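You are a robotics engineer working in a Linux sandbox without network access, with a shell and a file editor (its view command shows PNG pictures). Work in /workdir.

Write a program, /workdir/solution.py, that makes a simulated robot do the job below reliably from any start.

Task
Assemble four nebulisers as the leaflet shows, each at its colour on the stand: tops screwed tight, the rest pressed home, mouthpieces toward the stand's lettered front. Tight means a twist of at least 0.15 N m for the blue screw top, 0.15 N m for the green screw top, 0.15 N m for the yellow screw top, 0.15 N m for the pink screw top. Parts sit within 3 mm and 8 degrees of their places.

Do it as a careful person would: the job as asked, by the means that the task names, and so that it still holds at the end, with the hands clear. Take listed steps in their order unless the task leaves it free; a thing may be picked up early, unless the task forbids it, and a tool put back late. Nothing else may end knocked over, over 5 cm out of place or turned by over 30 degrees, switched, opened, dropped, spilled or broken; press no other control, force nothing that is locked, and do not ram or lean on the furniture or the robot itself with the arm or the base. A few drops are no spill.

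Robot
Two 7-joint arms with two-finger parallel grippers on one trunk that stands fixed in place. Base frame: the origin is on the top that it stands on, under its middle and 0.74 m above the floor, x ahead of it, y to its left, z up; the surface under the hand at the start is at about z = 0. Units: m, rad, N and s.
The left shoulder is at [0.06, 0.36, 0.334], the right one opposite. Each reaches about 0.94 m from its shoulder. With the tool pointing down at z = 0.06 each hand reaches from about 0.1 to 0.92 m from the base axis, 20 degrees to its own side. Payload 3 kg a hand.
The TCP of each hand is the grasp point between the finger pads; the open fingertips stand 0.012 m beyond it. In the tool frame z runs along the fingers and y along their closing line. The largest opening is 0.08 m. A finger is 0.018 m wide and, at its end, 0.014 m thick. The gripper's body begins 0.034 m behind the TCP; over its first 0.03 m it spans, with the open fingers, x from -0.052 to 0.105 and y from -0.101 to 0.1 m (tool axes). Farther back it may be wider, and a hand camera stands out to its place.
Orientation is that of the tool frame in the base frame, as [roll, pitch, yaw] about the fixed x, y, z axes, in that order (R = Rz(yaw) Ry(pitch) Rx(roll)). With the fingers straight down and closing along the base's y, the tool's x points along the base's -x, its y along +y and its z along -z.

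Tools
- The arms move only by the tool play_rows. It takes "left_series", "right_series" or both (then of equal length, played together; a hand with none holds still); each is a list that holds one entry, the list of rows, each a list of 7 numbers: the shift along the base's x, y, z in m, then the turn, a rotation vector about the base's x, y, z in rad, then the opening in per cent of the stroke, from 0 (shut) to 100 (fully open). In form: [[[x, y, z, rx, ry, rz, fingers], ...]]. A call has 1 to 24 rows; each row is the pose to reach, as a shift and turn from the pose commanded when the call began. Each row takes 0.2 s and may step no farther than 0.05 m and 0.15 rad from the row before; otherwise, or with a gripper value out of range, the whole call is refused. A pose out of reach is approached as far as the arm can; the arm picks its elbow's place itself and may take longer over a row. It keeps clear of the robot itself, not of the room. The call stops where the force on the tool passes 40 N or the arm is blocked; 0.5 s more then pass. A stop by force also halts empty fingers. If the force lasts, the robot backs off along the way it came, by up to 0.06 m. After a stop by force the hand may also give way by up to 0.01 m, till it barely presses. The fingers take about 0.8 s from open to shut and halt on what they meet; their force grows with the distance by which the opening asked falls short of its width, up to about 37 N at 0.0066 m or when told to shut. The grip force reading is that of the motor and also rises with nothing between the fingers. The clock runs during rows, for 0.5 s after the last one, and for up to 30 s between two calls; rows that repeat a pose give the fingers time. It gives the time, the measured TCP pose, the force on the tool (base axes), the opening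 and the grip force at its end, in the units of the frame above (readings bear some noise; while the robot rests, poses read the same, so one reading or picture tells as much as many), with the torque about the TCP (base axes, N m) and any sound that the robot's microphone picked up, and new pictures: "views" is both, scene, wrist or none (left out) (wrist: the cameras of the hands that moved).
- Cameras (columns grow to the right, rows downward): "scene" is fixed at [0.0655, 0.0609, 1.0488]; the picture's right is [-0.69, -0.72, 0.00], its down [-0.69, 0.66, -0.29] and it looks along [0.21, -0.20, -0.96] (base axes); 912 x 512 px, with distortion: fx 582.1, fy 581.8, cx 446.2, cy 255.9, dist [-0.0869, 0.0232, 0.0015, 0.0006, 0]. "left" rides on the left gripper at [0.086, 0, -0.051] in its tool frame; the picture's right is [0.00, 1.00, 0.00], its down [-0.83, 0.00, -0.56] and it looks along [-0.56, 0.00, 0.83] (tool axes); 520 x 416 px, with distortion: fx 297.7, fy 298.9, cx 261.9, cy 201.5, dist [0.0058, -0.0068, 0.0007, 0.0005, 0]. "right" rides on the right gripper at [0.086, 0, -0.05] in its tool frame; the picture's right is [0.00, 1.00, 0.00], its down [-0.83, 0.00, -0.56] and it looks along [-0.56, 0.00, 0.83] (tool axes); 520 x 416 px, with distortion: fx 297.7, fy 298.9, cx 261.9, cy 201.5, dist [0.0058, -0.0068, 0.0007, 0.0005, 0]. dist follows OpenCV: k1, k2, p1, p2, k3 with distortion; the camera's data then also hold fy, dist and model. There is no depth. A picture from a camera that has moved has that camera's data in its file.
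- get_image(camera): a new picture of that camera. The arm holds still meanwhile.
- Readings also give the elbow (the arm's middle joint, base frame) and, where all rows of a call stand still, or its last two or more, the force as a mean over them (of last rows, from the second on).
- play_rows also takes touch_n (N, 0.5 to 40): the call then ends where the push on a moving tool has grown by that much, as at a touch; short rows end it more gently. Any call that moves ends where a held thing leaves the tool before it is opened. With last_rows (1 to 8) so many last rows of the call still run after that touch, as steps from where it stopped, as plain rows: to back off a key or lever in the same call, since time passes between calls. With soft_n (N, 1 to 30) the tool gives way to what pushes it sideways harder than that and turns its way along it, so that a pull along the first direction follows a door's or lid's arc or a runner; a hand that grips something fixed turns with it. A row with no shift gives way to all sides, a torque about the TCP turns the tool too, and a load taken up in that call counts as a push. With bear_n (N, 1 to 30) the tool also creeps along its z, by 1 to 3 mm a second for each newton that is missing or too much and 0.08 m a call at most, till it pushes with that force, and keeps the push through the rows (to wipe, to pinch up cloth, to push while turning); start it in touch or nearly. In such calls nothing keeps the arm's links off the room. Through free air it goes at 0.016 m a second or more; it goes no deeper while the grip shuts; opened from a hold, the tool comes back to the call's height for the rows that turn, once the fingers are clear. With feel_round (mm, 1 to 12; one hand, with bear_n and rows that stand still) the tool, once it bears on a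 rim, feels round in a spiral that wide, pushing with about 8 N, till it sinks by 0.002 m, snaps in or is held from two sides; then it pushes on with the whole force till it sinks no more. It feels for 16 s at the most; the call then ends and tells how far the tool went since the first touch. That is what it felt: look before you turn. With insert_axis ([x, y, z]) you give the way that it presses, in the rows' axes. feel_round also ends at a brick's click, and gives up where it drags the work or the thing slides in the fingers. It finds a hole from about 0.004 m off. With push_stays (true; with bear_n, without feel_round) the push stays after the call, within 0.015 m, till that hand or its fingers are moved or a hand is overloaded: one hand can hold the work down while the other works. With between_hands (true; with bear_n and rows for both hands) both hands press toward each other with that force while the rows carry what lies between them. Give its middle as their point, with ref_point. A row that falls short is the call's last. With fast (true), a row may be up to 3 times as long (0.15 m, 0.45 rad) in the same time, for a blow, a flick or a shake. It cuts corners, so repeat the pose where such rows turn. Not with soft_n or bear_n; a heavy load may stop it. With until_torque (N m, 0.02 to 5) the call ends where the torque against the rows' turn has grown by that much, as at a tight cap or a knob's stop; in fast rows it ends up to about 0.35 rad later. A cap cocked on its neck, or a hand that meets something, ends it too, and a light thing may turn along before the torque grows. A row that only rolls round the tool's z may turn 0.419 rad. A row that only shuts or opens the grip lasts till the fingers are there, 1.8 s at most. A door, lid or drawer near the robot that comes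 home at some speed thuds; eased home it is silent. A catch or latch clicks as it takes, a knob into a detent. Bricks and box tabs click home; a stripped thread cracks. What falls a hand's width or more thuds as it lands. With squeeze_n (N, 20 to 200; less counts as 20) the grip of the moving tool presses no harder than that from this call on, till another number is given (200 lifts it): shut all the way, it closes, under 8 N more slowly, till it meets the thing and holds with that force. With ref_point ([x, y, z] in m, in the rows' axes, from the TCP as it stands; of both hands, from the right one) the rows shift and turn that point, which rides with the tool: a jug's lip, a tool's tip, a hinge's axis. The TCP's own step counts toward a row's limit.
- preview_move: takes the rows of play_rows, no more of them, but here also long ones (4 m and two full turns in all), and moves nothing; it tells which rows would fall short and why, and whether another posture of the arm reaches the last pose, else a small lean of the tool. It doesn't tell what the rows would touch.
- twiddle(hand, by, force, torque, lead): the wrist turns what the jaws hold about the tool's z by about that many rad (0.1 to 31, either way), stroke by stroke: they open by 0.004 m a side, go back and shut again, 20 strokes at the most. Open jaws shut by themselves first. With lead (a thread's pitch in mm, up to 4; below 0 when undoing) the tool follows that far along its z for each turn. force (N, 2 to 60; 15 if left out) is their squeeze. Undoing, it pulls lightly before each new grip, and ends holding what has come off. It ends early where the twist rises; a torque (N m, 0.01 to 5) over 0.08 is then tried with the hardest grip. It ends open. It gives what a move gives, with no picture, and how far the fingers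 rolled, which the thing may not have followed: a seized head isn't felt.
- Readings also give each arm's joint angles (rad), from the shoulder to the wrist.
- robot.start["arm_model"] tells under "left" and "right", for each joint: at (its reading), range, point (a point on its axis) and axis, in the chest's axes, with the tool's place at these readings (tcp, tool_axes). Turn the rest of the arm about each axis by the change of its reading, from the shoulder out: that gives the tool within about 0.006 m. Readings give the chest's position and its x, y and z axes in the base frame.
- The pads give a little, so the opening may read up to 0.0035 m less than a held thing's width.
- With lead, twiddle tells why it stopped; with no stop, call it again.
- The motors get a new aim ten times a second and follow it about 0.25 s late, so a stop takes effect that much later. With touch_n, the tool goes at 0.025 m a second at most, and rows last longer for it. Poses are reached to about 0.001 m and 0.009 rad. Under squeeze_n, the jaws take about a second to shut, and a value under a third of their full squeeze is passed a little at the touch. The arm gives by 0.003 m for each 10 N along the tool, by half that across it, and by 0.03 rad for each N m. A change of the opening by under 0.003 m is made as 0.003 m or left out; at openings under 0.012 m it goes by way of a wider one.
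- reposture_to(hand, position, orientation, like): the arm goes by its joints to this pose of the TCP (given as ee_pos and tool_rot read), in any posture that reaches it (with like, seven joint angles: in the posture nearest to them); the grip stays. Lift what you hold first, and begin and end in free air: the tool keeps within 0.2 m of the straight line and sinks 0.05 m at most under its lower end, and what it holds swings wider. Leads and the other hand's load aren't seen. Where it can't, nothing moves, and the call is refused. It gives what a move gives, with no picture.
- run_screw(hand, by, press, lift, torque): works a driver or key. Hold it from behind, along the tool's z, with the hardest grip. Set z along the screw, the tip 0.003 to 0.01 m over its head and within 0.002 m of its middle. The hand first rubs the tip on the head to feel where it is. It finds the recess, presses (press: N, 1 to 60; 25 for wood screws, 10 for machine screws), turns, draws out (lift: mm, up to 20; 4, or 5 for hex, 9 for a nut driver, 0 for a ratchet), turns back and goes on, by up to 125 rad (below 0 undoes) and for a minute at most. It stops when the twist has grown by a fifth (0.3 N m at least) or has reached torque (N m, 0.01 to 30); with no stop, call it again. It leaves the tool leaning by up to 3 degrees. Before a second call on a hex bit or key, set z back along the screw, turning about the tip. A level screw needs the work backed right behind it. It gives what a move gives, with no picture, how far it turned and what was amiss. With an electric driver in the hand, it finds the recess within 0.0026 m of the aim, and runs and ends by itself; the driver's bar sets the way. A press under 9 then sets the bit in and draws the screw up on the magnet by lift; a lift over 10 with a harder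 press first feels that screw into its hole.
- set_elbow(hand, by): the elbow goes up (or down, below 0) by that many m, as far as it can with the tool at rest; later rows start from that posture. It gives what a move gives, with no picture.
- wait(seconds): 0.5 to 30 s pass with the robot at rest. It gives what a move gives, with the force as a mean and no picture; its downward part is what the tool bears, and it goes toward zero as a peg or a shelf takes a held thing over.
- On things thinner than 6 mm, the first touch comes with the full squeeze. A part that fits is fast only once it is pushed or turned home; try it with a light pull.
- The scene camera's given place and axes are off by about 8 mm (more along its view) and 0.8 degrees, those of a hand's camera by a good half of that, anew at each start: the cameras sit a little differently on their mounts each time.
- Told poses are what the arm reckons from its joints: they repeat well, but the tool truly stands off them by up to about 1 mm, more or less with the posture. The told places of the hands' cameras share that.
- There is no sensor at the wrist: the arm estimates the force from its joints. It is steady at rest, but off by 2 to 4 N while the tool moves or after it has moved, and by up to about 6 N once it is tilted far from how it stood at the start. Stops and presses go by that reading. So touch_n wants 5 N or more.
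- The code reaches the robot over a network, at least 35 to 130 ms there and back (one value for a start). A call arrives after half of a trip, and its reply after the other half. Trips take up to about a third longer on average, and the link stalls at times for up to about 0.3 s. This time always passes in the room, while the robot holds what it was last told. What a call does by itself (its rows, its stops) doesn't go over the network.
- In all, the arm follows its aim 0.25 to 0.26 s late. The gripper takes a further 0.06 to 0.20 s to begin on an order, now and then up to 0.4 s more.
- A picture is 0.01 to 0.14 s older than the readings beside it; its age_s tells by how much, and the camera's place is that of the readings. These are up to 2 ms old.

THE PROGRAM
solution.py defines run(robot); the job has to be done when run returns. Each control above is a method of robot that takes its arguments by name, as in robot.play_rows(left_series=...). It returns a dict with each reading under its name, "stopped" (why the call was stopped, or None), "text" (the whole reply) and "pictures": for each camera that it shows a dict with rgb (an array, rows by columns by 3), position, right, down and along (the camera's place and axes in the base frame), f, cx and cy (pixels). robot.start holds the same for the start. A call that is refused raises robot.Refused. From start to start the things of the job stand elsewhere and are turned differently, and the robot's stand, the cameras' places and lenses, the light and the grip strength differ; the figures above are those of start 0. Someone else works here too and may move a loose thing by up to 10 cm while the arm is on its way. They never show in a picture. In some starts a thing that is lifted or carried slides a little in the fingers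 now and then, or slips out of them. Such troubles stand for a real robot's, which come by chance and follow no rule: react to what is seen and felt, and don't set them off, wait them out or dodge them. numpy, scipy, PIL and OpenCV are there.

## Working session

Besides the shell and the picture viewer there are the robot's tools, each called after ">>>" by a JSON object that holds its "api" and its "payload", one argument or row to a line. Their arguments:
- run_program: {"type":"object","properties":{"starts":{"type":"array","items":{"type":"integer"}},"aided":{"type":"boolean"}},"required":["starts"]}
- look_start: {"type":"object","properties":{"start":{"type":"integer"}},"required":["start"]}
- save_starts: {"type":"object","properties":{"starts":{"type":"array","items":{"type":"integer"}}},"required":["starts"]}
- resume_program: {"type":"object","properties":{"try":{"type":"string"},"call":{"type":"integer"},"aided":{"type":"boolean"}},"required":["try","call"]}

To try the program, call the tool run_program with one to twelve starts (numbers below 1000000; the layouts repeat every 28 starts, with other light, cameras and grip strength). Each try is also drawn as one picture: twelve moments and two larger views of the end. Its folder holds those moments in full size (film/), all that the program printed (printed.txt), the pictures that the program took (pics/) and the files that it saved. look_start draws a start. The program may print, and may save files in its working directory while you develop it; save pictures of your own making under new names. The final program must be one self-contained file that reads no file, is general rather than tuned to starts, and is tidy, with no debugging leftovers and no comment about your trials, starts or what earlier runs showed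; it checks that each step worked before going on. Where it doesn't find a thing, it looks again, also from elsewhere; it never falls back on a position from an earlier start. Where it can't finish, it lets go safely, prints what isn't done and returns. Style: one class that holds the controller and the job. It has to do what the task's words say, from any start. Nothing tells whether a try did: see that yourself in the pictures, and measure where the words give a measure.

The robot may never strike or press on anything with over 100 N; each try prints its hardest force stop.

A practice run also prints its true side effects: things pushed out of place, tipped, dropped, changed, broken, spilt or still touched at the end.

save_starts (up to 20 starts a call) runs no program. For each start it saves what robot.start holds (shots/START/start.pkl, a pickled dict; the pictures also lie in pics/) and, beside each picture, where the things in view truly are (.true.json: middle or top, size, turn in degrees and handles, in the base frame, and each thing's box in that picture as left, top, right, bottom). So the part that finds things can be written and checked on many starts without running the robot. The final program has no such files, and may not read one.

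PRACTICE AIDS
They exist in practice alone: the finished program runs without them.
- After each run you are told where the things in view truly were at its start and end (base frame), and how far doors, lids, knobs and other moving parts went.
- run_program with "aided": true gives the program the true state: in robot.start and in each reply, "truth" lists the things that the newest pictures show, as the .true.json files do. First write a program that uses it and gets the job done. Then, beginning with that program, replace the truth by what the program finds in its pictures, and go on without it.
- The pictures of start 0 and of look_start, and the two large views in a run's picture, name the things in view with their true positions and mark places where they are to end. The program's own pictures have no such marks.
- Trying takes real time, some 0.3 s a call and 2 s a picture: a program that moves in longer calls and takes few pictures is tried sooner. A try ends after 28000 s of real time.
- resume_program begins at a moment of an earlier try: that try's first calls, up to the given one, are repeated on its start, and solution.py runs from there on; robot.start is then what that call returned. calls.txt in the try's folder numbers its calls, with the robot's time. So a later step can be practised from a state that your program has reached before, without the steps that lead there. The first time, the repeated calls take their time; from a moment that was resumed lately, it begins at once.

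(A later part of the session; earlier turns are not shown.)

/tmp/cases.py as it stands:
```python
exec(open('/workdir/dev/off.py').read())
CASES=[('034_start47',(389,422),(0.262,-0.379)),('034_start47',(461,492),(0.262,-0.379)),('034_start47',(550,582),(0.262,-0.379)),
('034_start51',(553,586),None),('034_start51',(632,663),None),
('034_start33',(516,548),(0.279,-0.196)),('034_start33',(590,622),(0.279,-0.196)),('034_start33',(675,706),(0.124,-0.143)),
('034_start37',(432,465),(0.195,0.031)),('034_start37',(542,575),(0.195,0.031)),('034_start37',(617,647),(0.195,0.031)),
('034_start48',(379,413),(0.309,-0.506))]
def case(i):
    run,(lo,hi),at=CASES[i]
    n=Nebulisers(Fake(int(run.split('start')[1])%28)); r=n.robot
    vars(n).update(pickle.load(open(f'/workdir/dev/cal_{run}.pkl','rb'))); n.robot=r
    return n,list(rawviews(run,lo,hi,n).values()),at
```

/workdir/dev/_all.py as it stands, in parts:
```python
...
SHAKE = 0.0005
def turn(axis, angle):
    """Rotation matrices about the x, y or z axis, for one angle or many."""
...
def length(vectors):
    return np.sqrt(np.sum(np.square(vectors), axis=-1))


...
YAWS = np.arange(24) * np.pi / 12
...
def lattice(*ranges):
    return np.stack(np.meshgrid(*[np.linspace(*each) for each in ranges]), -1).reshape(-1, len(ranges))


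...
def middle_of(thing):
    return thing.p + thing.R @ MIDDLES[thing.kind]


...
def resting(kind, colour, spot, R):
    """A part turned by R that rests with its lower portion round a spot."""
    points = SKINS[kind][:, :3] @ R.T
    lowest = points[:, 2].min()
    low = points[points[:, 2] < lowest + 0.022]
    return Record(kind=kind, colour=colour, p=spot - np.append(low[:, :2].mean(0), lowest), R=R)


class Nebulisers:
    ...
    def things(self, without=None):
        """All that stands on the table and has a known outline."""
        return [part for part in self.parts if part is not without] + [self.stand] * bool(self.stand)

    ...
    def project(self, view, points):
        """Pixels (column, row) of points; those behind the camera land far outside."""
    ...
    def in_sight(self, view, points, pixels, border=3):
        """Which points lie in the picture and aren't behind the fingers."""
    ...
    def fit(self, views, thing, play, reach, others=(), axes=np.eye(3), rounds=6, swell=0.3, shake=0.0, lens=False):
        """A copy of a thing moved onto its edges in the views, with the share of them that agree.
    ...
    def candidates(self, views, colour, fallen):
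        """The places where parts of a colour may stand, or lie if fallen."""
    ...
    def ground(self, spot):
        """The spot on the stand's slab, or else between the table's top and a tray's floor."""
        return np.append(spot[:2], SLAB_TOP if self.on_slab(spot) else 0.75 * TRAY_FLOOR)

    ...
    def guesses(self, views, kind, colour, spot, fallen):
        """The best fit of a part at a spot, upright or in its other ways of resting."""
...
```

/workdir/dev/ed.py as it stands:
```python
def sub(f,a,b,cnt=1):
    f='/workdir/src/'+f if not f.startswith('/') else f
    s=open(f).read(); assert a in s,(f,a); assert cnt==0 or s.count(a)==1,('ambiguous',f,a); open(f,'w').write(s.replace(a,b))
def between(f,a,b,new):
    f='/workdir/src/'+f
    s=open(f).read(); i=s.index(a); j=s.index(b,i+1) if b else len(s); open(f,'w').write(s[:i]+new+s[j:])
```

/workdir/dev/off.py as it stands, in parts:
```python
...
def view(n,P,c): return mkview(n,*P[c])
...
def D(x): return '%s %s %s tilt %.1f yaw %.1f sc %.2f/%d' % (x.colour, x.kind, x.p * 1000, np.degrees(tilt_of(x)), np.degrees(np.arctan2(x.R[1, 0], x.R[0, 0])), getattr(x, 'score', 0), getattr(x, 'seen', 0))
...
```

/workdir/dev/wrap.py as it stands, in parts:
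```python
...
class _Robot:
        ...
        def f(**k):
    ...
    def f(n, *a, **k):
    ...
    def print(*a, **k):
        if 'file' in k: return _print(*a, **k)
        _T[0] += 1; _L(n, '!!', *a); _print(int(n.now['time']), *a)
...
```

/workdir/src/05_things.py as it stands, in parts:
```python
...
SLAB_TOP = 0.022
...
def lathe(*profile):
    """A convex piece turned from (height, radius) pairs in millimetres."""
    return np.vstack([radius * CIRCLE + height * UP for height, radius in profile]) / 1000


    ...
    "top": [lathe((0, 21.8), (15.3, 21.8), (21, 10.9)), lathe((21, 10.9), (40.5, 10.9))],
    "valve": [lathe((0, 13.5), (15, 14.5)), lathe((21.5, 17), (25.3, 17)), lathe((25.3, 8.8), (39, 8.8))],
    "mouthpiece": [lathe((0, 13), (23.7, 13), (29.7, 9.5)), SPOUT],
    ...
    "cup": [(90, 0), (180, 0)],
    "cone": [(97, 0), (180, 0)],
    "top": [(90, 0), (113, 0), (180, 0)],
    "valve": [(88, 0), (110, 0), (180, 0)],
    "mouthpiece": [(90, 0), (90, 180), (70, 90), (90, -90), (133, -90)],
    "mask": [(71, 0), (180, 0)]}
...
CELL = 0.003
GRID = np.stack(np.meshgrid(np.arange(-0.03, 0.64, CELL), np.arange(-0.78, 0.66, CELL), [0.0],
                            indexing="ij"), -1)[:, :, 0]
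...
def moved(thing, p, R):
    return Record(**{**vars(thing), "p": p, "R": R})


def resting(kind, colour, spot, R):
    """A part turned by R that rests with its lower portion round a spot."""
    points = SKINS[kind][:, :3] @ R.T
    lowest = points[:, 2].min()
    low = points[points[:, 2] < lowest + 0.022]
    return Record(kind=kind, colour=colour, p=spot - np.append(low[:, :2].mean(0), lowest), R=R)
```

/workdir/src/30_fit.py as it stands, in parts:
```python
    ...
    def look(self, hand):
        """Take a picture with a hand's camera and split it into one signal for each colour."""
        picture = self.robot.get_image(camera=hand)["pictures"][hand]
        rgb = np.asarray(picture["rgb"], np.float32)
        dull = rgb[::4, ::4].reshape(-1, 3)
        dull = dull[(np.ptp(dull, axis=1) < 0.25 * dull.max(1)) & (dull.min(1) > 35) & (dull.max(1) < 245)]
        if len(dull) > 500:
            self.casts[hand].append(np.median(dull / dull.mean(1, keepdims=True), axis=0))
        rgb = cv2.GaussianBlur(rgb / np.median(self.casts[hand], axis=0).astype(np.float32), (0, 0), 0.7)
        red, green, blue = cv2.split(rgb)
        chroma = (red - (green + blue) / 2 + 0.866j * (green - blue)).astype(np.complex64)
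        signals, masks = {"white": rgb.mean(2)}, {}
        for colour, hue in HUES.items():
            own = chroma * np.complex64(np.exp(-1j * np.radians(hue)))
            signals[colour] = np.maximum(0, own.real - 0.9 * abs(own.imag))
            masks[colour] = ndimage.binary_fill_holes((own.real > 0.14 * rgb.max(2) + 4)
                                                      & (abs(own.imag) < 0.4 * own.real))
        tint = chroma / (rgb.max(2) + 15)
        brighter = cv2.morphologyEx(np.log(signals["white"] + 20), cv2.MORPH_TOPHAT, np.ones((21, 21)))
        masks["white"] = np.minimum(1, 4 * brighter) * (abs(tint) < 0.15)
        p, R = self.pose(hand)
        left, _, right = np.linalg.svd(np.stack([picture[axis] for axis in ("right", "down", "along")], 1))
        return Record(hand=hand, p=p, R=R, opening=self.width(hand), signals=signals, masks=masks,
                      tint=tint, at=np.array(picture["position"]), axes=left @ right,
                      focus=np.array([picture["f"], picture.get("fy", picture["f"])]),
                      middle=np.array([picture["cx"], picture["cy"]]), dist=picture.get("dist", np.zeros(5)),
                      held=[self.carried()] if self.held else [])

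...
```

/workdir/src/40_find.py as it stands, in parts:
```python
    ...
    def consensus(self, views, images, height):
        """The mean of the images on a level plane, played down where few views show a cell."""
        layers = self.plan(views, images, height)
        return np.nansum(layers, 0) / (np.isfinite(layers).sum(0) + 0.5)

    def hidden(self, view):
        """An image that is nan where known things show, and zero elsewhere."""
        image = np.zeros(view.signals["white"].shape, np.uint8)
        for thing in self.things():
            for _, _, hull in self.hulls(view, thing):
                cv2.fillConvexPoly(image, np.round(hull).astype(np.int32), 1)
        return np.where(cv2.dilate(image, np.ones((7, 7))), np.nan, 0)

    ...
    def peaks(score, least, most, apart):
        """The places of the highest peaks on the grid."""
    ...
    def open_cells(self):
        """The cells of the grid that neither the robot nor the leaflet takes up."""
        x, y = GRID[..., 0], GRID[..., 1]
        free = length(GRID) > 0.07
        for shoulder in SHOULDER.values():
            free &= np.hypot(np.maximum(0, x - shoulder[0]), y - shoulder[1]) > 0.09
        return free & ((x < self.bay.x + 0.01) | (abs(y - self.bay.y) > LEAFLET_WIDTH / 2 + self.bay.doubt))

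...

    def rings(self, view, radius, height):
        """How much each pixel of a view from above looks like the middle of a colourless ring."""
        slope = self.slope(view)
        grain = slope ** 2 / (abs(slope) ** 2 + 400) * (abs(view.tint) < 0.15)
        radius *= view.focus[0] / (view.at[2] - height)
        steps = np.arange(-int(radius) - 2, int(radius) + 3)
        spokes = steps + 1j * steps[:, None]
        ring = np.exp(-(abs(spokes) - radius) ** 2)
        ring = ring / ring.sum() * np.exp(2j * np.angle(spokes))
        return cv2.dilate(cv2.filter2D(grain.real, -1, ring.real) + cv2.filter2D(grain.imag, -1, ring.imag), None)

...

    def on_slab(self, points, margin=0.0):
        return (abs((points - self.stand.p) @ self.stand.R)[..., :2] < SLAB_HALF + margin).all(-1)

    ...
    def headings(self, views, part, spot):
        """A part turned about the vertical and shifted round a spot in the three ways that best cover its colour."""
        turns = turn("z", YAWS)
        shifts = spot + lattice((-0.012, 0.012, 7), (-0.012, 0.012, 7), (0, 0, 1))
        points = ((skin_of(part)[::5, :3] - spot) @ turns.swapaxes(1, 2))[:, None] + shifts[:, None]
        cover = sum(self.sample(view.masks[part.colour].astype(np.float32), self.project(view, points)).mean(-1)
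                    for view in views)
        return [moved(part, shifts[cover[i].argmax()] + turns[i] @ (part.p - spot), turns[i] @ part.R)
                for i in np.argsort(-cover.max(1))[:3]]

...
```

View /workdir/dev/a.png

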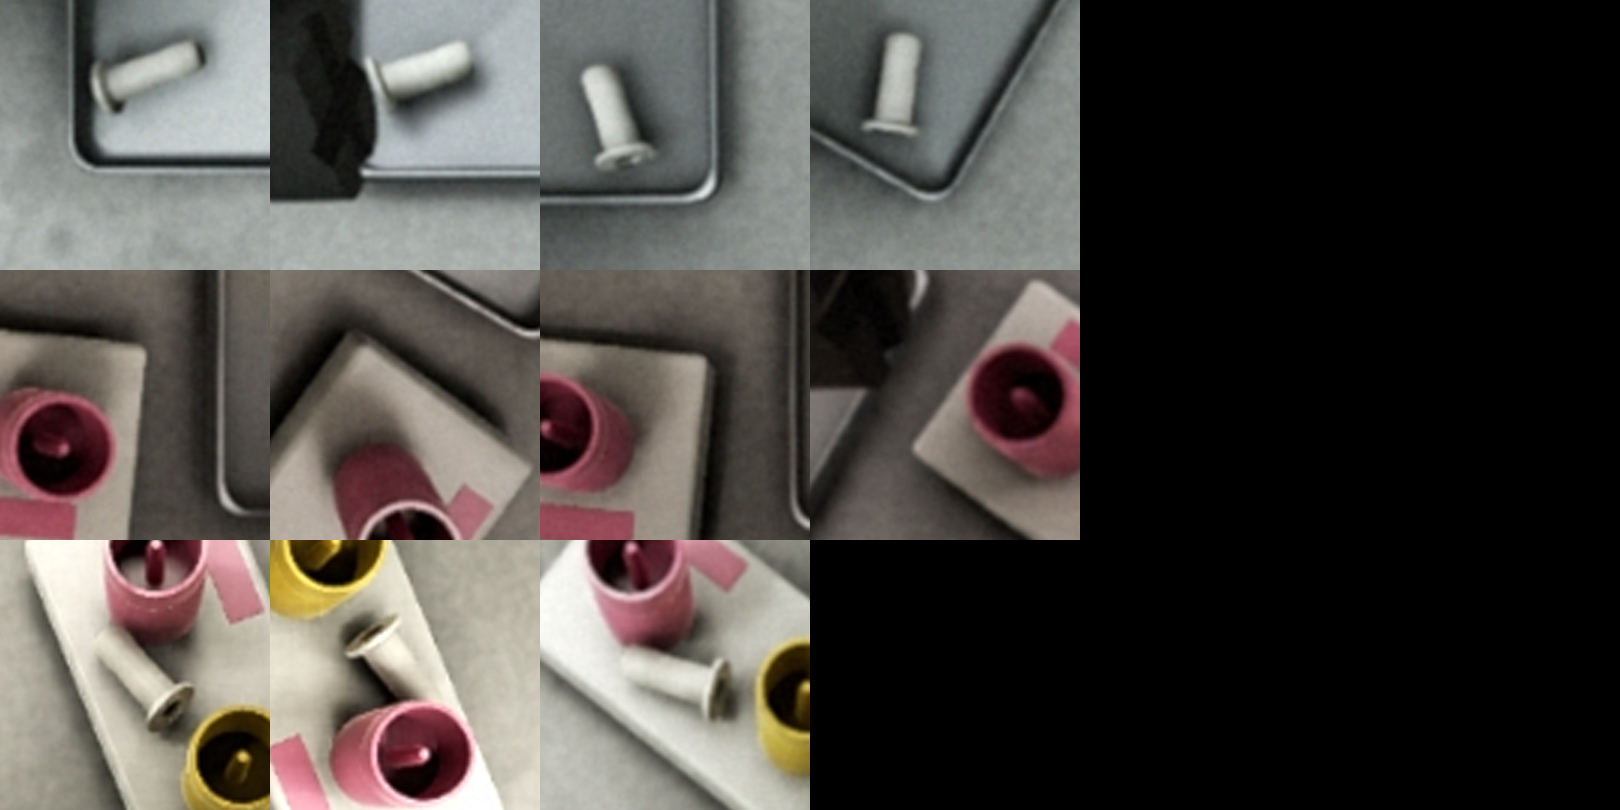

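View /workdir/dev/b.png

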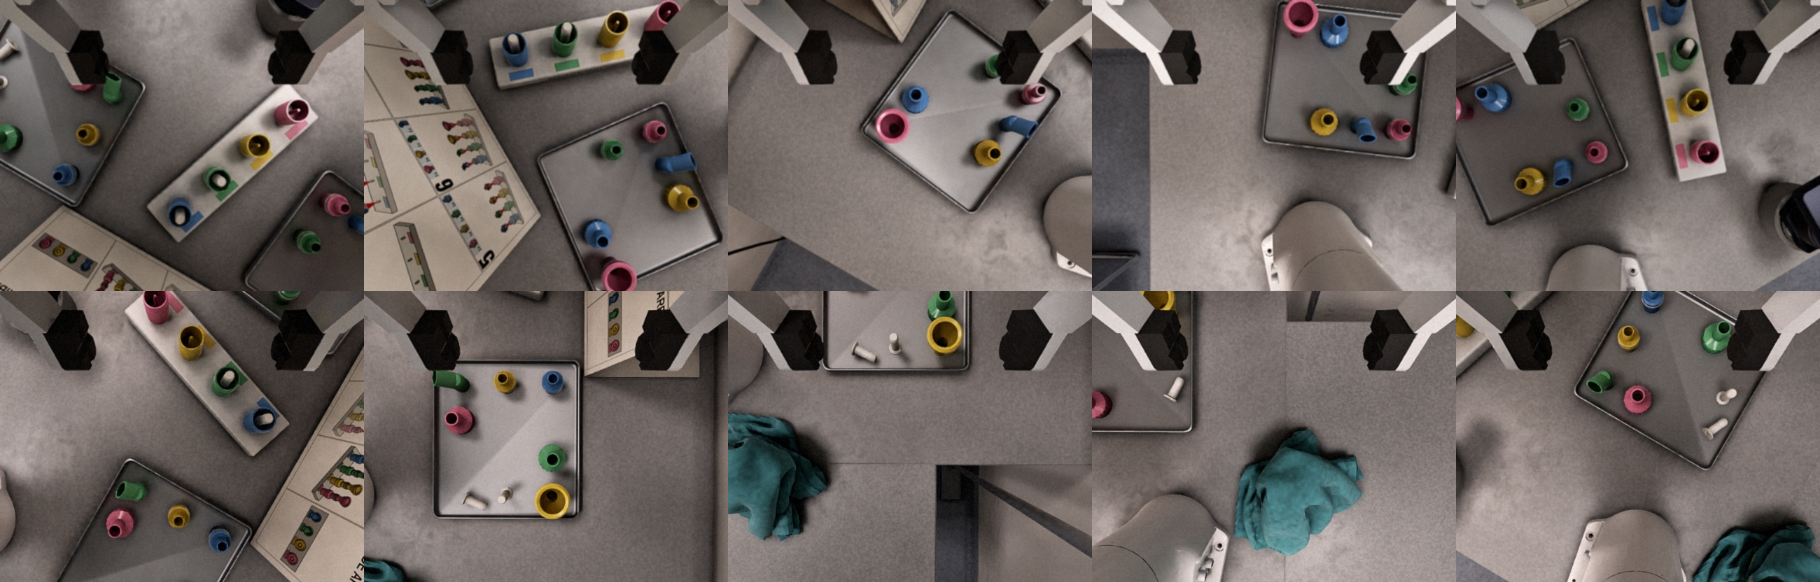

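```bash
cd /workdir && sed -i 's/(0.279,-0.196)/(0.124,-0.143)/g; s/,None)/,(0.30,-0.385))/g' /tmp/cases.py && cat > /tmp/a.py <<'E'
exec(open('/tmp/cases.py').read())
for i in range(len(CASES)):
    n,V,at=case(i); at=np.array([*at,0])
    C=n.candidates(V,'white',True)
    d=[length(c-at) for c in C]; k=int(np.argmin(d))
    print(i,CASES[i][0],len(V),'cand',k,len(C),'d %.0f'%(1000*d[k]),end=' ')
    spot=n.ground(at)
    vs=[v for v in V if n.in_sight(v,spot[None],n.project(v,spot[None]),8)[0]]
    t=time.time()
    g=n.guesses(V,'cone','white',C[k] if d[k]<0.03 else at,True)
    print(len(vs),[D(x) for x in g],'%.1f'%(time.time()-t),end=' | ')
    if len(vs)<2: print(); continue
    fits=[]
    for yaw in YAWS:
        for dx,dy in lattice((-.008,.008,3),(-.008,.008,3)):
            R=turn('z',yaw)@turn('y',np.radians(96)); p=resting('cone','white',spot+[dx,dy,0],R)
            fits.append(n.fit(vs[:3],p,[.01,.01,.001,0,0,.3],0.005,rounds=4))
    b=max(fits,key=lambda f:f.score); b=n.fit(vs,b,[.005,.005,.003,.2,.2,.2],0.003,n.things(),shake=SHAKE); print(D(b),middle_of(b)*1000)
E
python /tmp/a.py
```

```text
0 034_start47 10 cand 2 16 d 4 4 ['white cone [ 243.28 -379.44   13.72] tilt 90.4 yaw -111.6 sc 0.45/184'] 0.2 | white cone [ 240.76 -368.11   13.21] tilt 92.9 yaw 138.7 sc 0.36/178 [ 255.   -380.66   12.24]
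1 034_start47 9 cand 4 16 d 7 2 ['white cone [ 256.52 -382.74   41.07] tilt 179.2 yaw 179.7 sc 0.29/94'] 0.1 | white cone [ 244.28 -385.77   13.49] tilt 94.4 yaw -170.9 sc 0.33/117 [ 263.21 -385.18   12.03]
2 034_start47 10 cand 2 16 d 4 5 ['white cone [ 260.88 -353.39   14.2 ] tilt 97.4 yaw 81.7 sc 0.38/242'] 0.3 | white cone [ 247.75 -362.39   14.14] tilt 97.8 yaw 123.2 sc 0.37/234 [ 253.53 -380.3    11.55]
3 034_start51 10 cand 5 16 d 7 4 ['white cone [ 293.84 -374.48   41.25] tilt 177.0 yaw 178.7 sc 0.32/168'] 0.2 | white cone [ 290.11 -380.     14.07] tilt 97.5 yaw 160.0 sc 0.42/210 [ 308.48 -384.18   11.6 ]
4 034_start51 9 cand 1 16 d 14 2 ['white cone [ 291.14 -367.34   14.04] tilt 97.0 yaw 175.0 sc 0.36/121'] 0.1 | white cone [ 300.09 -361.27   14.81] tilt 95.5 yaw 57.2 sc 0.45/120 [ 291.33 -378.03   12.98]
5 034_start33 10 cand 13 16 d 113 3 ['white cone [ 139.51 -146.91   14.94] tilt 98.7 yaw -21.0 sc 0.62/157'] 0.2 | white cone [ 105.56 -135.11   10.21] tilt 95.0 yaw 152.9 sc 0.88/162 [ 122.85 -142.83    8.57]
6 034_start33 9 cand 13 16 d 9 2 ['white cone [ 134.92 -146.24   41.27] tilt 176.7 yaw 179.7 sc 0.57/74'] 0.1 | white cone [ 107.12 -135.52   14.02] tilt 98.8 yaw 155.8 sc 0.70/112 [ 124.23 -143.25   11.12]
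7 034_start33 10 cand 15 16 d 9 3 ['white cone [ 139.23 -147.29   13.92] tilt 94.0 yaw -35.9 sc 0.58/182'] 0.2 | white cone [ 105.45 -134.66   10.03] tilt 94.8 yaw 162.6 sc 0.87/160 [ 122.71 -142.44    8.44]
8 034_start37 10 cand 1 16 d 14 4 ['white cone [211.46  22.38  32.95] tilt 94.7 yaw 2.1 sc 0.36/209'] 0.2 | white cone [212.23  32.45  33.12] tilt 96.9 yaw -18.9 sc 0.65/173 [193.38  31.61  30.85]
9 034_start37 10 cand 0 16 d 14 5 ['white cone [208.88  30.54  32.99] tilt 95.7 yaw 21.9 sc 0.37/211'] 0.2 | white cone [213.09  34.73  32.93] tilt 96.0 yaw 23.6 sc 0.76/210 [194.47  31.52  30.95]
10 034_start37 9 cand 2 16 d 10 2 ['white cone [186.76  23.01  35.26] tilt 100.9 yaw 157.7 sc 0.39/112'] 0.1 | white cone [213.09  34.72  33.09] tilt 97.4 yaw 13.4 sc 0.86/115 [194.5   31.61  30.66]
11 034_start48 10 cand 15 16 d 4 3 ['white cone [ 314.15 -524.11   14.  ] tilt 95.7 yaw -73.1 sc 0.84/156'] 0.2 | white cone [ 314.14 -524.09   12.06] tilt 95.9 yaw -73.6 sc 0.83/156 [ 308.78 -505.97   10.1 ]
```

```bash
cd /workdir && cat > /tmp/e1.py <<'E'
exec(open('/workdir/dev/ed.py').read())
sub('src/05_things.py','''    "valve": [lathe((0, 13.5), (15, 14.5)), lathe((21.5, 17), (25.3, 17)), lathe((25.3, 8.8), (39, 8.8))],''',
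'''    "valve": [lathe((0, 14.3), (15, 14.5)), lathe((15, 14.5), (17, 17), (25, 17), (28, 9)),
              lathe((28, 8.9), (39, 8.9))],''')
sub('src/05_things.py','''    "cone": [(97, 0), (180, 0)],
    "top": [(90, 0), (113, 0), (180, 0)],
    "valve": [(88, 0), (110, 0), (180, 0)],
    "mouthpiece": [(90, 0), (90, 180), (70, 90), (90, -90), (133, -90)],''','''    "cone": [(96, 0)],
    "top": [(112, 0), (90, 0), (180, 0)],
    "valve": [(85, 0), (124, 0), (180, 0)],
    "mouthpiece": [(90, 0), (90, 180), (70, 90), (90, -90), (135, -90)],''')
sub('src/05_things.py','''    low = points[points[:, 2] < lowest + 0.022]
    return Record(kind=kind, colour=colour, p=spot - np.append(low[:, :2].mean(0), lowest), R=R)''','''    low = points[points[:, 2] < lowest + 0.022, :2]
    return Record(kind=kind, colour=colour, p=spot - np.append((low.min(0) + low.max(0)) / 2, lowest), R=R)''')
sub('src/30_fit.py','''        tint = chroma / (rgb.max(2) + 15)
        brighter = cv2.morphologyEx(np.log(signals["white"] + 20), cv2.MORPH_TOPHAT, np.ones((21, 21)))
        masks["white"] = np.minimum(1, 4 * brighter) * (abs(tint) < 0.15)
''','''        tint = chroma / (rgb.max(2) + 15)
''')
between('src/40_find.py','    def rings(self','    def on_slab','''    def grain(self, view):
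        """The colourless edges of a view, as complex numbers that turn twice as fast as the edges do."""
        slope = self.slope(view)
        return slope ** 2 / (abs(slope) ** 2 + 400) * (abs(view.tint) < 0.15)

    def rings(self, view, radius, height):
        """How much each pixel of a view from above looks like the middle of a colourless ring."""
        grain = self.grain(view)
        radius *= view.focus[0] / (view.at[2] - height)
        steps = np.arange(-int(radius) - 2, int(radius) + 3)
        spokes = steps + 1j * steps[:, None]
        ring = np.exp(-(abs(spokes) - radius) ** 2)
        ring = ring / ring.sum() * np.exp(2j * np.angle(spokes))
        return cv2.dilate(cv2.filter2D(grain.real, -1, ring.real) + cv2.filter2D(grain.imag, -1, ring.imag), None)

    def rods(self, view):
        """How much each pixel of a view from above looks like the middle of a lying cone, and not like a rim."""
        grain, steps, scores = self.grain(view), np.arange(-40, 41) * view.at[2] / view.focus[0], []
        for heading in np.exp(-1j * YAWS[:12]):
            spots = (steps + 1j * steps[:, None]) * heading
            along, across = abs(spots.real), abs(spots.imag)
            lines = np.exp(-((across - 0.007) / 0.0015) ** 2)
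            sides, onward = lines * (along < 0.014), lines * (abs(along - 0.033) < 0.009)
            ends = np.exp(-((along - 0.0195) / 0.002) ** 2) * (across < 0.005)
            lengthwise = -(grain * heading ** 2).real
            scores.append(cv2.filter2D(lengthwise, -1, sides / sides.sum() - 0.6 * ends / ends.sum())
                          - cv2.filter2D(np.maximum(lengthwise, 0), -1, onward / onward.sum()))
        return cv2.dilate(np.max(scores, axis=0), None)

    def candidates(self, views, colour, fallen):
        """The places where parts of a colour may stand, or lie if fallen."""
        def seen(images, height):
            return self.consensus(views, [image + self.hidden(view) for view, image in zip(views, images)], height)

        free = self.open_cells()
        if colour != "white":
            score = seen([view.masks[colour] for view in views], 0.016)
            return self.peaks(ndimage.gaussian_filter(score, 2) * free, 0.4, 8, 0.025)
        if fallen:
            rods = [self.rods(view) for view in views]
            score = np.where(self.on_slab(GRID), seen(rods, SLAB_TOP + 0.009), seen(rods, 0.011))
            return self.peaks(score * free, 0.2, 8, 0.015)
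        score = sum(seen([self.rings(view, radius, height) for view in views], height)
                    for radius, height in ((0.0063, 0.038), (0.0107, 0.004)))
        return self.peaks(score * free, 0.5, 10, 0.015)

''')
sub('src/40_find.py','''        """A part turned about the vertical and shifted round a spot in the three ways that best cover its colour."""
        turns = turn("z", YAWS)
''','''        """A part turned about the vertical round a spot, in the ways that best cover its colour if it has one."""
        turns = turn("z", YAWS)
        if part.colour == "white":
            return [moved(part, spot + R @ (part.p - spot), R @ part.R) for R in turns]
''')
E
python /tmp/e1.py && cat > /tmp/a.py <<'E'
exec(open('/tmp/cases.py').read())
for i in range(len(CASES)):
    n,V,at=case(i); at=np.array([*at,0])
    t=time.time()
    rods=[n.rods(v)+n.hidden(v) for v in V]
    score=np.where(n.on_slab(GRID),n.consensus(V,rods,0.031),n.consensus(V,rods,0.011))*n.open_cells()
    C=n.peaks(score,0.1,8,0.015)
    print(i,CASES[i][0],at[:2],'%.1f'%(time.time()-t))
    for c in C[:6]:
        g=n.guesses(V,'cone','white',c,True)
        print('     ',c[:2]*1000,'%.2f'%score[tuple(np.round((c[:2]-GRID[0,0,:2])/CELL).astype(int))],[D(x) for x in g], '<<<' if length(c-at)<0.035 else '')
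E
python /tmp/a.py
```

```text
0 034_start47 10 cand 2 16 d 4 4 ['white cone [ 243.28 -379.44   13.72] tilt 90.4 yaw -111.6 sc 0.45/184'] 0.2 | white cone [ 240.76 -368.11   13.21] tilt 92.9 yaw 138.7 sc 0.36/178 [ 255.   -380.66   12.24]
1 034_start47 9 cand 4 16 d 7 2 ['white cone [ 256.52 -382.74   41.07] tilt 179.2 yaw 179.7 sc 0.29/94'] 0.1 | white cone [ 244.28 -385.77   13.49] tilt 94.4 yaw -170.9 sc 0.33/117 [ 263.21 -385.18   12.03]
2 034_start47 10 cand 2 16 d 4 5 ['white cone [ 260.88 -353.39   14.2 ] tilt 97.4 yaw 81.7 sc 0.38/242'] 0.3 | white cone [ 247.75 -362.39   14.14] tilt 97.8 yaw 123.2 sc 0.37/234 [ 253.53 -380.3    11.55]
3 034_start51 10 cand 5 16 d 7 4 ['white cone [ 293.84 -374.48   41.25] tilt 177.0 yaw 178.7 sc 0.32/168'] 0.2 | white cone [ 290.11 -380.     14.07] tilt 97.5 yaw 160.0 sc 0.42/210 [ 308.48 -384.18   11.6 ]
4 034_start51 9 cand 1 16 d 14 2 ['white cone [ 291.14 -367.34   14.04] tilt 97.0 yaw 175.0 sc 0.36/121'] 0.1 | white cone [ 300.09 -361.27   14.81] tilt 95.5 yaw 57.2 sc 0.45/120 [ 291.33 -378.03   12.98]
5 034_start33 10 cand 13 16 d 113 3 ['white cone [ 139.51 -146.91   14.94] tilt 98.7 yaw -21.0 sc 0.62/157'] 0.2 | white cone [ 105.56 -135.11   10.21] tilt 95.0 yaw 152.9 sc 0.88/162 [ 122.85 -142.83    8.57]
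6 034_start33 9 cand 13 16 d 9 2 ['white cone [ 134.92 -146.24   41.27] tilt 176.7 yaw 179.7 sc 0.57/74'] 0.1 | white cone [ 107.12 -135.52   14.02] tilt 98.8 yaw 155.8 sc 0.70/112 [ 124.23 -143.25   11.12]
7 034_start33 10 cand 15 16 d 9 3 ['white cone [ 139.23 -147.29   13.92] tilt 94.0 yaw -35.9 sc 0.58/182'] 0.2 | white cone [ 105.45 -134.66   10.03] tilt 94.8 yaw 162.6 sc 0.87/160 [ 122.71 -142.44    8.44]
8 034_start37 10 cand 1 16 d 14 4 ['white cone [211.46  22.38  32.95] tilt 94.7 yaw 2.1 sc 0.36/209'] 0.2 | white cone [212.23  32.45  33.12] tilt 96.9 yaw -18.9 sc 0.65/173 [193.38  31.61  30.85]
9 034_start37 10 cand 0 16 d 14 5 ['white cone [208.88  30.54  32.99] tilt 95.7 yaw 21.9 sc 0.37/211'] 0.2 | white cone [213.09  34.73  32.93] tilt 96.0 yaw 23.6 sc 0.76/210 [194.47  31.52  30.95]
10 034_start37 9 cand 2 16 d 10 2 ['white cone [186.76  23.01  35.26] tilt 100.9 yaw 157.7 sc 0.39/112'] 0.1 | white cone [213.09  34.72  33.09] tilt 97.4 yaw 13.4 sc 0.86/115 [194.5   31.61  30.66]
11 034_start48 10 cand 15 16 d 4 3 ['white cone [ 314.15 -524.11   14.  ] tilt 95.7 yaw -73.1 sc 0.84/156'] 0.2 | white cone [ 314.14 -524.09   12.06] tilt 95.9 yaw -73.6 sc 0.83/156 [ 308.78 -505.97   10.1 ]Traceback (most recent call last):
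  File "/tmp/e1.py", line 2, in <module>
    sub('src/05_things.py','''    "valve": [lathe((0, 13.5), (15, 14.5)), lathe((21.5, 17), (25.3, 17)), lathe((25.3, 8.8), (39, 8.8))],''',
    ~~~^^^^^^^^^^^^^^^^^^^^^^^^^^^^^^^^^^^^^^^^^^^^^^^^^^^^^^^^^^^^^^^^^^^^^^^^^^^^^^^^^^^^^^^^^^^^^^^^^^^^^^^^^^^^^^^^^^^^^^^^^^^^^^^^^^^^^
    '''    "valve": [lathe((0, 14.3), (15, 14.5)), lathe((15, 14.5), (17, 17), (25, 17), (28, 9)),
    ^^^^^^^^^^^^^^^^^^^^^^^^^^^^^^^^^^^^^^^^^^^^^^^^^^^^^^^^^^^^^^^^^^^^^^^^^^^^^^^^^^^^^^^^^^^^^^
                  lathe((28, 8.9), (39, 8.9))],''')
                  ^^^^^^^^^^^^^^^^^^^^^^^^^^^^^^^^^
  File "<string>", line 3, in sub
FileNotFoundError: [Errno 2] No such file or directory: '/workdir/src/src/05_things.py'
```

```bash
cd /workdir && cp -r src /workdir/dev/src_034 && sed -i "s#'src/#'#" /tmp/e1.py && python /tmp/e1.py && cat > /tmp/a.py <<'E'
exec(open('/tmp/cases.py').read())
for i in range(len(CASES)):
    n,V,at=case(i); at=np.array([*at,0])
    t=time.time()
    rods=[n.rods(v)+n.hidden(v) for v in V]
    score=np.where(n.on_slab(GRID),n.consensus(V,rods,0.031),n.consensus(V,rods,0.011))*n.open_cells()
    C=n.peaks(score,0.1,8,0.015)
    print(i,CASES[i][0],at[:2],'%.1f'%(time.time()-t))
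    for c in C[:4]:
        g=n.guesses(V,'cone','white',c,True)
        print('     ',c[:2]*1000,'%.2f'%score[tuple(np.round((c[:2]-GRID[0,0,:2])/CELL).astype(int))],[D(x)[11:] for x in g], '<<<' if length(c-at)<0.035 else '')
E
python /tmp/a.py
```

```text
0 034_start47 [ 0.26 -0.38] 3.1
      [ 270. -354.] 0.97 ['[ 251.52 -360.58   13.92] tilt 94.2 yaw -134.4 sc 0.75/227'] <<<
      [303. -90.] 0.64 ['[283.01 -89.77  32.75] tilt 91.2 yaw 108.3 sc 0.53/189'] 
      [ 261. -378.] 0.54 ['[ 280.42 -379.56   13.7 ] tilt 89.5 yaw -129.4 sc 0.41/187'] <<<
      [297.  66.] 0.51 ['[314.43  64.91  35.36] tilt 101.0 yaw 6.2 sc 0.35/194'] 
1 034_start47 [ 0.26 -0.38] 2.7
      [ 270. -354.] 0.99 ['[ 251.77 -360.87   13.95] tilt 95.0 yaw 170.9 sc 0.82/116'] <<<
      [ 264. -381.] 0.53 ['[ 252.7  -395.14   14.03] tilt 96.6 yaw -126.9 sc 0.37/118'] <<<
      [297. 198.] 0.49 ['[289.54 215.34  34.03] tilt 98.8 yaw 111.4 sc 0.32/140'] 
      [ 465. -294.] 0.48 [] 
2 034_start47 [ 0.26 -0.38] 3.0
      [ 270. -354.] 1.00 ['[ 252.07 -360.21   13.94] tilt 95.1 yaw -120.4 sc 0.68/255'] <<<
      [303. -87.] 0.54 ['[320.43 -85.52  32.93] tilt 95.6 yaw 48.1 sc 0.44/203'] 
      [297. 147.] 0.53 ['[314.14 150.86  32.78] tilt 91.5 yaw 47.9 sc 0.36/190'] 
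      [ 261. -378.] 0.52 ['[ 243.88 -388.59   15.64] tilt 99.8 yaw -145.0 sc 0.37/233'] <<<
3 034_start51 [ 0.3  -0.39] 3.1
      [ 306. -369.] 0.85 ['[ 288.86 -360.76   15.85] tilt 100.2 yaw 132.3 sc 0.73/225'] <<<
      [267.  45.] 0.53 ['[256.3   29.35  32.94] tilt 94.5 yaw -129.0 sc 0.32/185'] 
      [195.  72.] 0.52 ['[209.29  82.55  33.  ] tilt 96.6 yaw -0.4 sc 0.27/174'] 
      [ 363. -363.] 0.49 ['[ 349.58 -350.42   20.54] tilt 108.2 yaw 139.3 sc 0.46/153'] 
4 034_start51 [ 0.3  -0.39] 2.6
      [ 309. -369.] 0.77 ['[ 289.17 -360.12   14.  ] tilt 95.9 yaw 160.2 sc 0.69/118'] <<<
      [ 363. -363.] 0.60 ['[ 350.81 -348.31   19.42] tilt 106.3 yaw 136.0 sc 0.55/114'] 
      [417.  24.] 0.48 [] 
      [ 249. -372.] 0.45 ['[ 237.51 -385.23   17.32] tilt 102.6 yaw -137.1 sc 0.36/120'] 
5 034_start33 [ 0.12 -0.14] 3.1
      [ 126. -144.] 1.01 ['[ 105.5  -135.11   13.96] tilt 94.9 yaw 152.0 sc 0.88/162'] <<<
      [ 282. -195.] 0.53 ['[ 298.53 -199.24   34.2 ] tilt 99.1 yaw -6.7 sc 0.31/199'] 
      [306.  33.] 0.51 ['[323.05  25.6   34.9 ] tilt 100.3 yaw -35.9 sc 0.26/186'] 
      [ 264. -477.] 0.50 ['[ 250.76 -489.83   16.19] tilt 100.7 yaw -144.7 sc 0.32/216'] 
6 034_start33 [ 0.12 -0.14] 2.8
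      [ 126. -144.] 0.94 ['[ 106.95 -135.45   17.27] tilt 102.6 yaw 161.3 sc 0.74/111'] <<<
      [456. 567.] 0.54 [] 
      [294. -48.] 0.47 ['[310.09 -48.63  33.04] tilt 97.2 yaw -22.4 sc 0.35/104'] 
      [ 447. -297.] 0.46 [] 
7 034_start33 [ 0.12 -0.14] 3.0
      [ 123. -144.] 0.99 ['[ 105.41 -134.61   13.95] tilt 94.7 yaw 166.2 sc 0.84/161'] <<<
      [ 282. -195.] 0.54 ['[ 266.79 -205.54   32.94] tilt 94.4 yaw -147.7 sc 0.29/216'] 
      [306.  39.] 0.51 ['[322.48  37.56  32.79] tilt 91.5 yaw -11.1 sc 0.35/178'] 
      [297. -45.] 0.50 ['[314.21 -44.74  32.87] tilt 93.0 yaw -1.2 sc 0.39/123'] 
8 034_start37 [0.2  0.03] 3.0
      [195.  30.] 0.66 ['[213.46  34.71  32.98] tilt 95.7 yaw 38.5 sc 0.80/189'] <<<
      [ 357. -354.] 0.58 ['[ 371.04 -337.7    17.59] tilt 103.1 yaw 45.5 sc 0.35/183'] 
      [216.  66.] 0.51 ['[206.7   50.32  32.97] tilt 95.1 yaw -124.8 sc 0.39/181'] 
      [ 525. -567.] 0.51 [] 
9 034_start37 [0.2  0.03] 3.1
      [192.  30.] 0.64 ['[174.14  27.54  32.66] tilt 85.5 yaw 40.8 sc 0.70/189'] <<<
      [270.  27.] 0.53 ['[269.08   9.06  33.03] tilt 96.9 yaw -69.9 sc 0.26/170'] 
      [ 207. -486.] 0.52 ['[ 188.17 -495.31   14.03] tilt 96.5 yaw -162.8 sc 0.32/206'] 
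      [216.  66.] 0.51 ['[222.33  82.15  32.95] tilt 94.9 yaw 88.0 sc 0.34/213'] 
10 034_start37 [0.2  0.03] 2.6
      [195.  24.] 0.62 ['[176.61  22.97  32.93] tilt 94.2 yaw -169.5 sc 0.50/118'] <<<
      [ 252. -372.] 0.47 ['[ 237.76 -383.83   16.76] tilt 101.7 yaw -142.1 sc 0.38/115'] 
      [222. 429.] 0.47 ['[218.37 446.28  14.04] tilt 96.8 yaw 93.4 sc 0.40/216'] 
      [  84. -447.] 0.47 ['[  87.58 -429.24   14.11] tilt 97.3 yaw 64.4 sc 0.42/87'] 
11 034_start48 [ 0.31 -0.51] 2.9
      [ 309. -504.] 1.03 ['[ 314.16 -524.11   14.  ] tilt 95.8 yaw -73.9 sc 0.83/156'] <<<
      [ 444. -276.] 0.52 ['[ 426.39 -275.11   13.95] tilt 94.9 yaw 146.7 sc 0.46/205'] 
      [246. 426.] 0.51 ['[246.48 445.49  18.01] tilt 103.8 yaw 78.8 sc 0.37/211'] 
      [270. 420.] 0.51 ['[266.95 402.41  16.07] tilt 100.5 yaw -108.0 sc 0.43/201'] 
```

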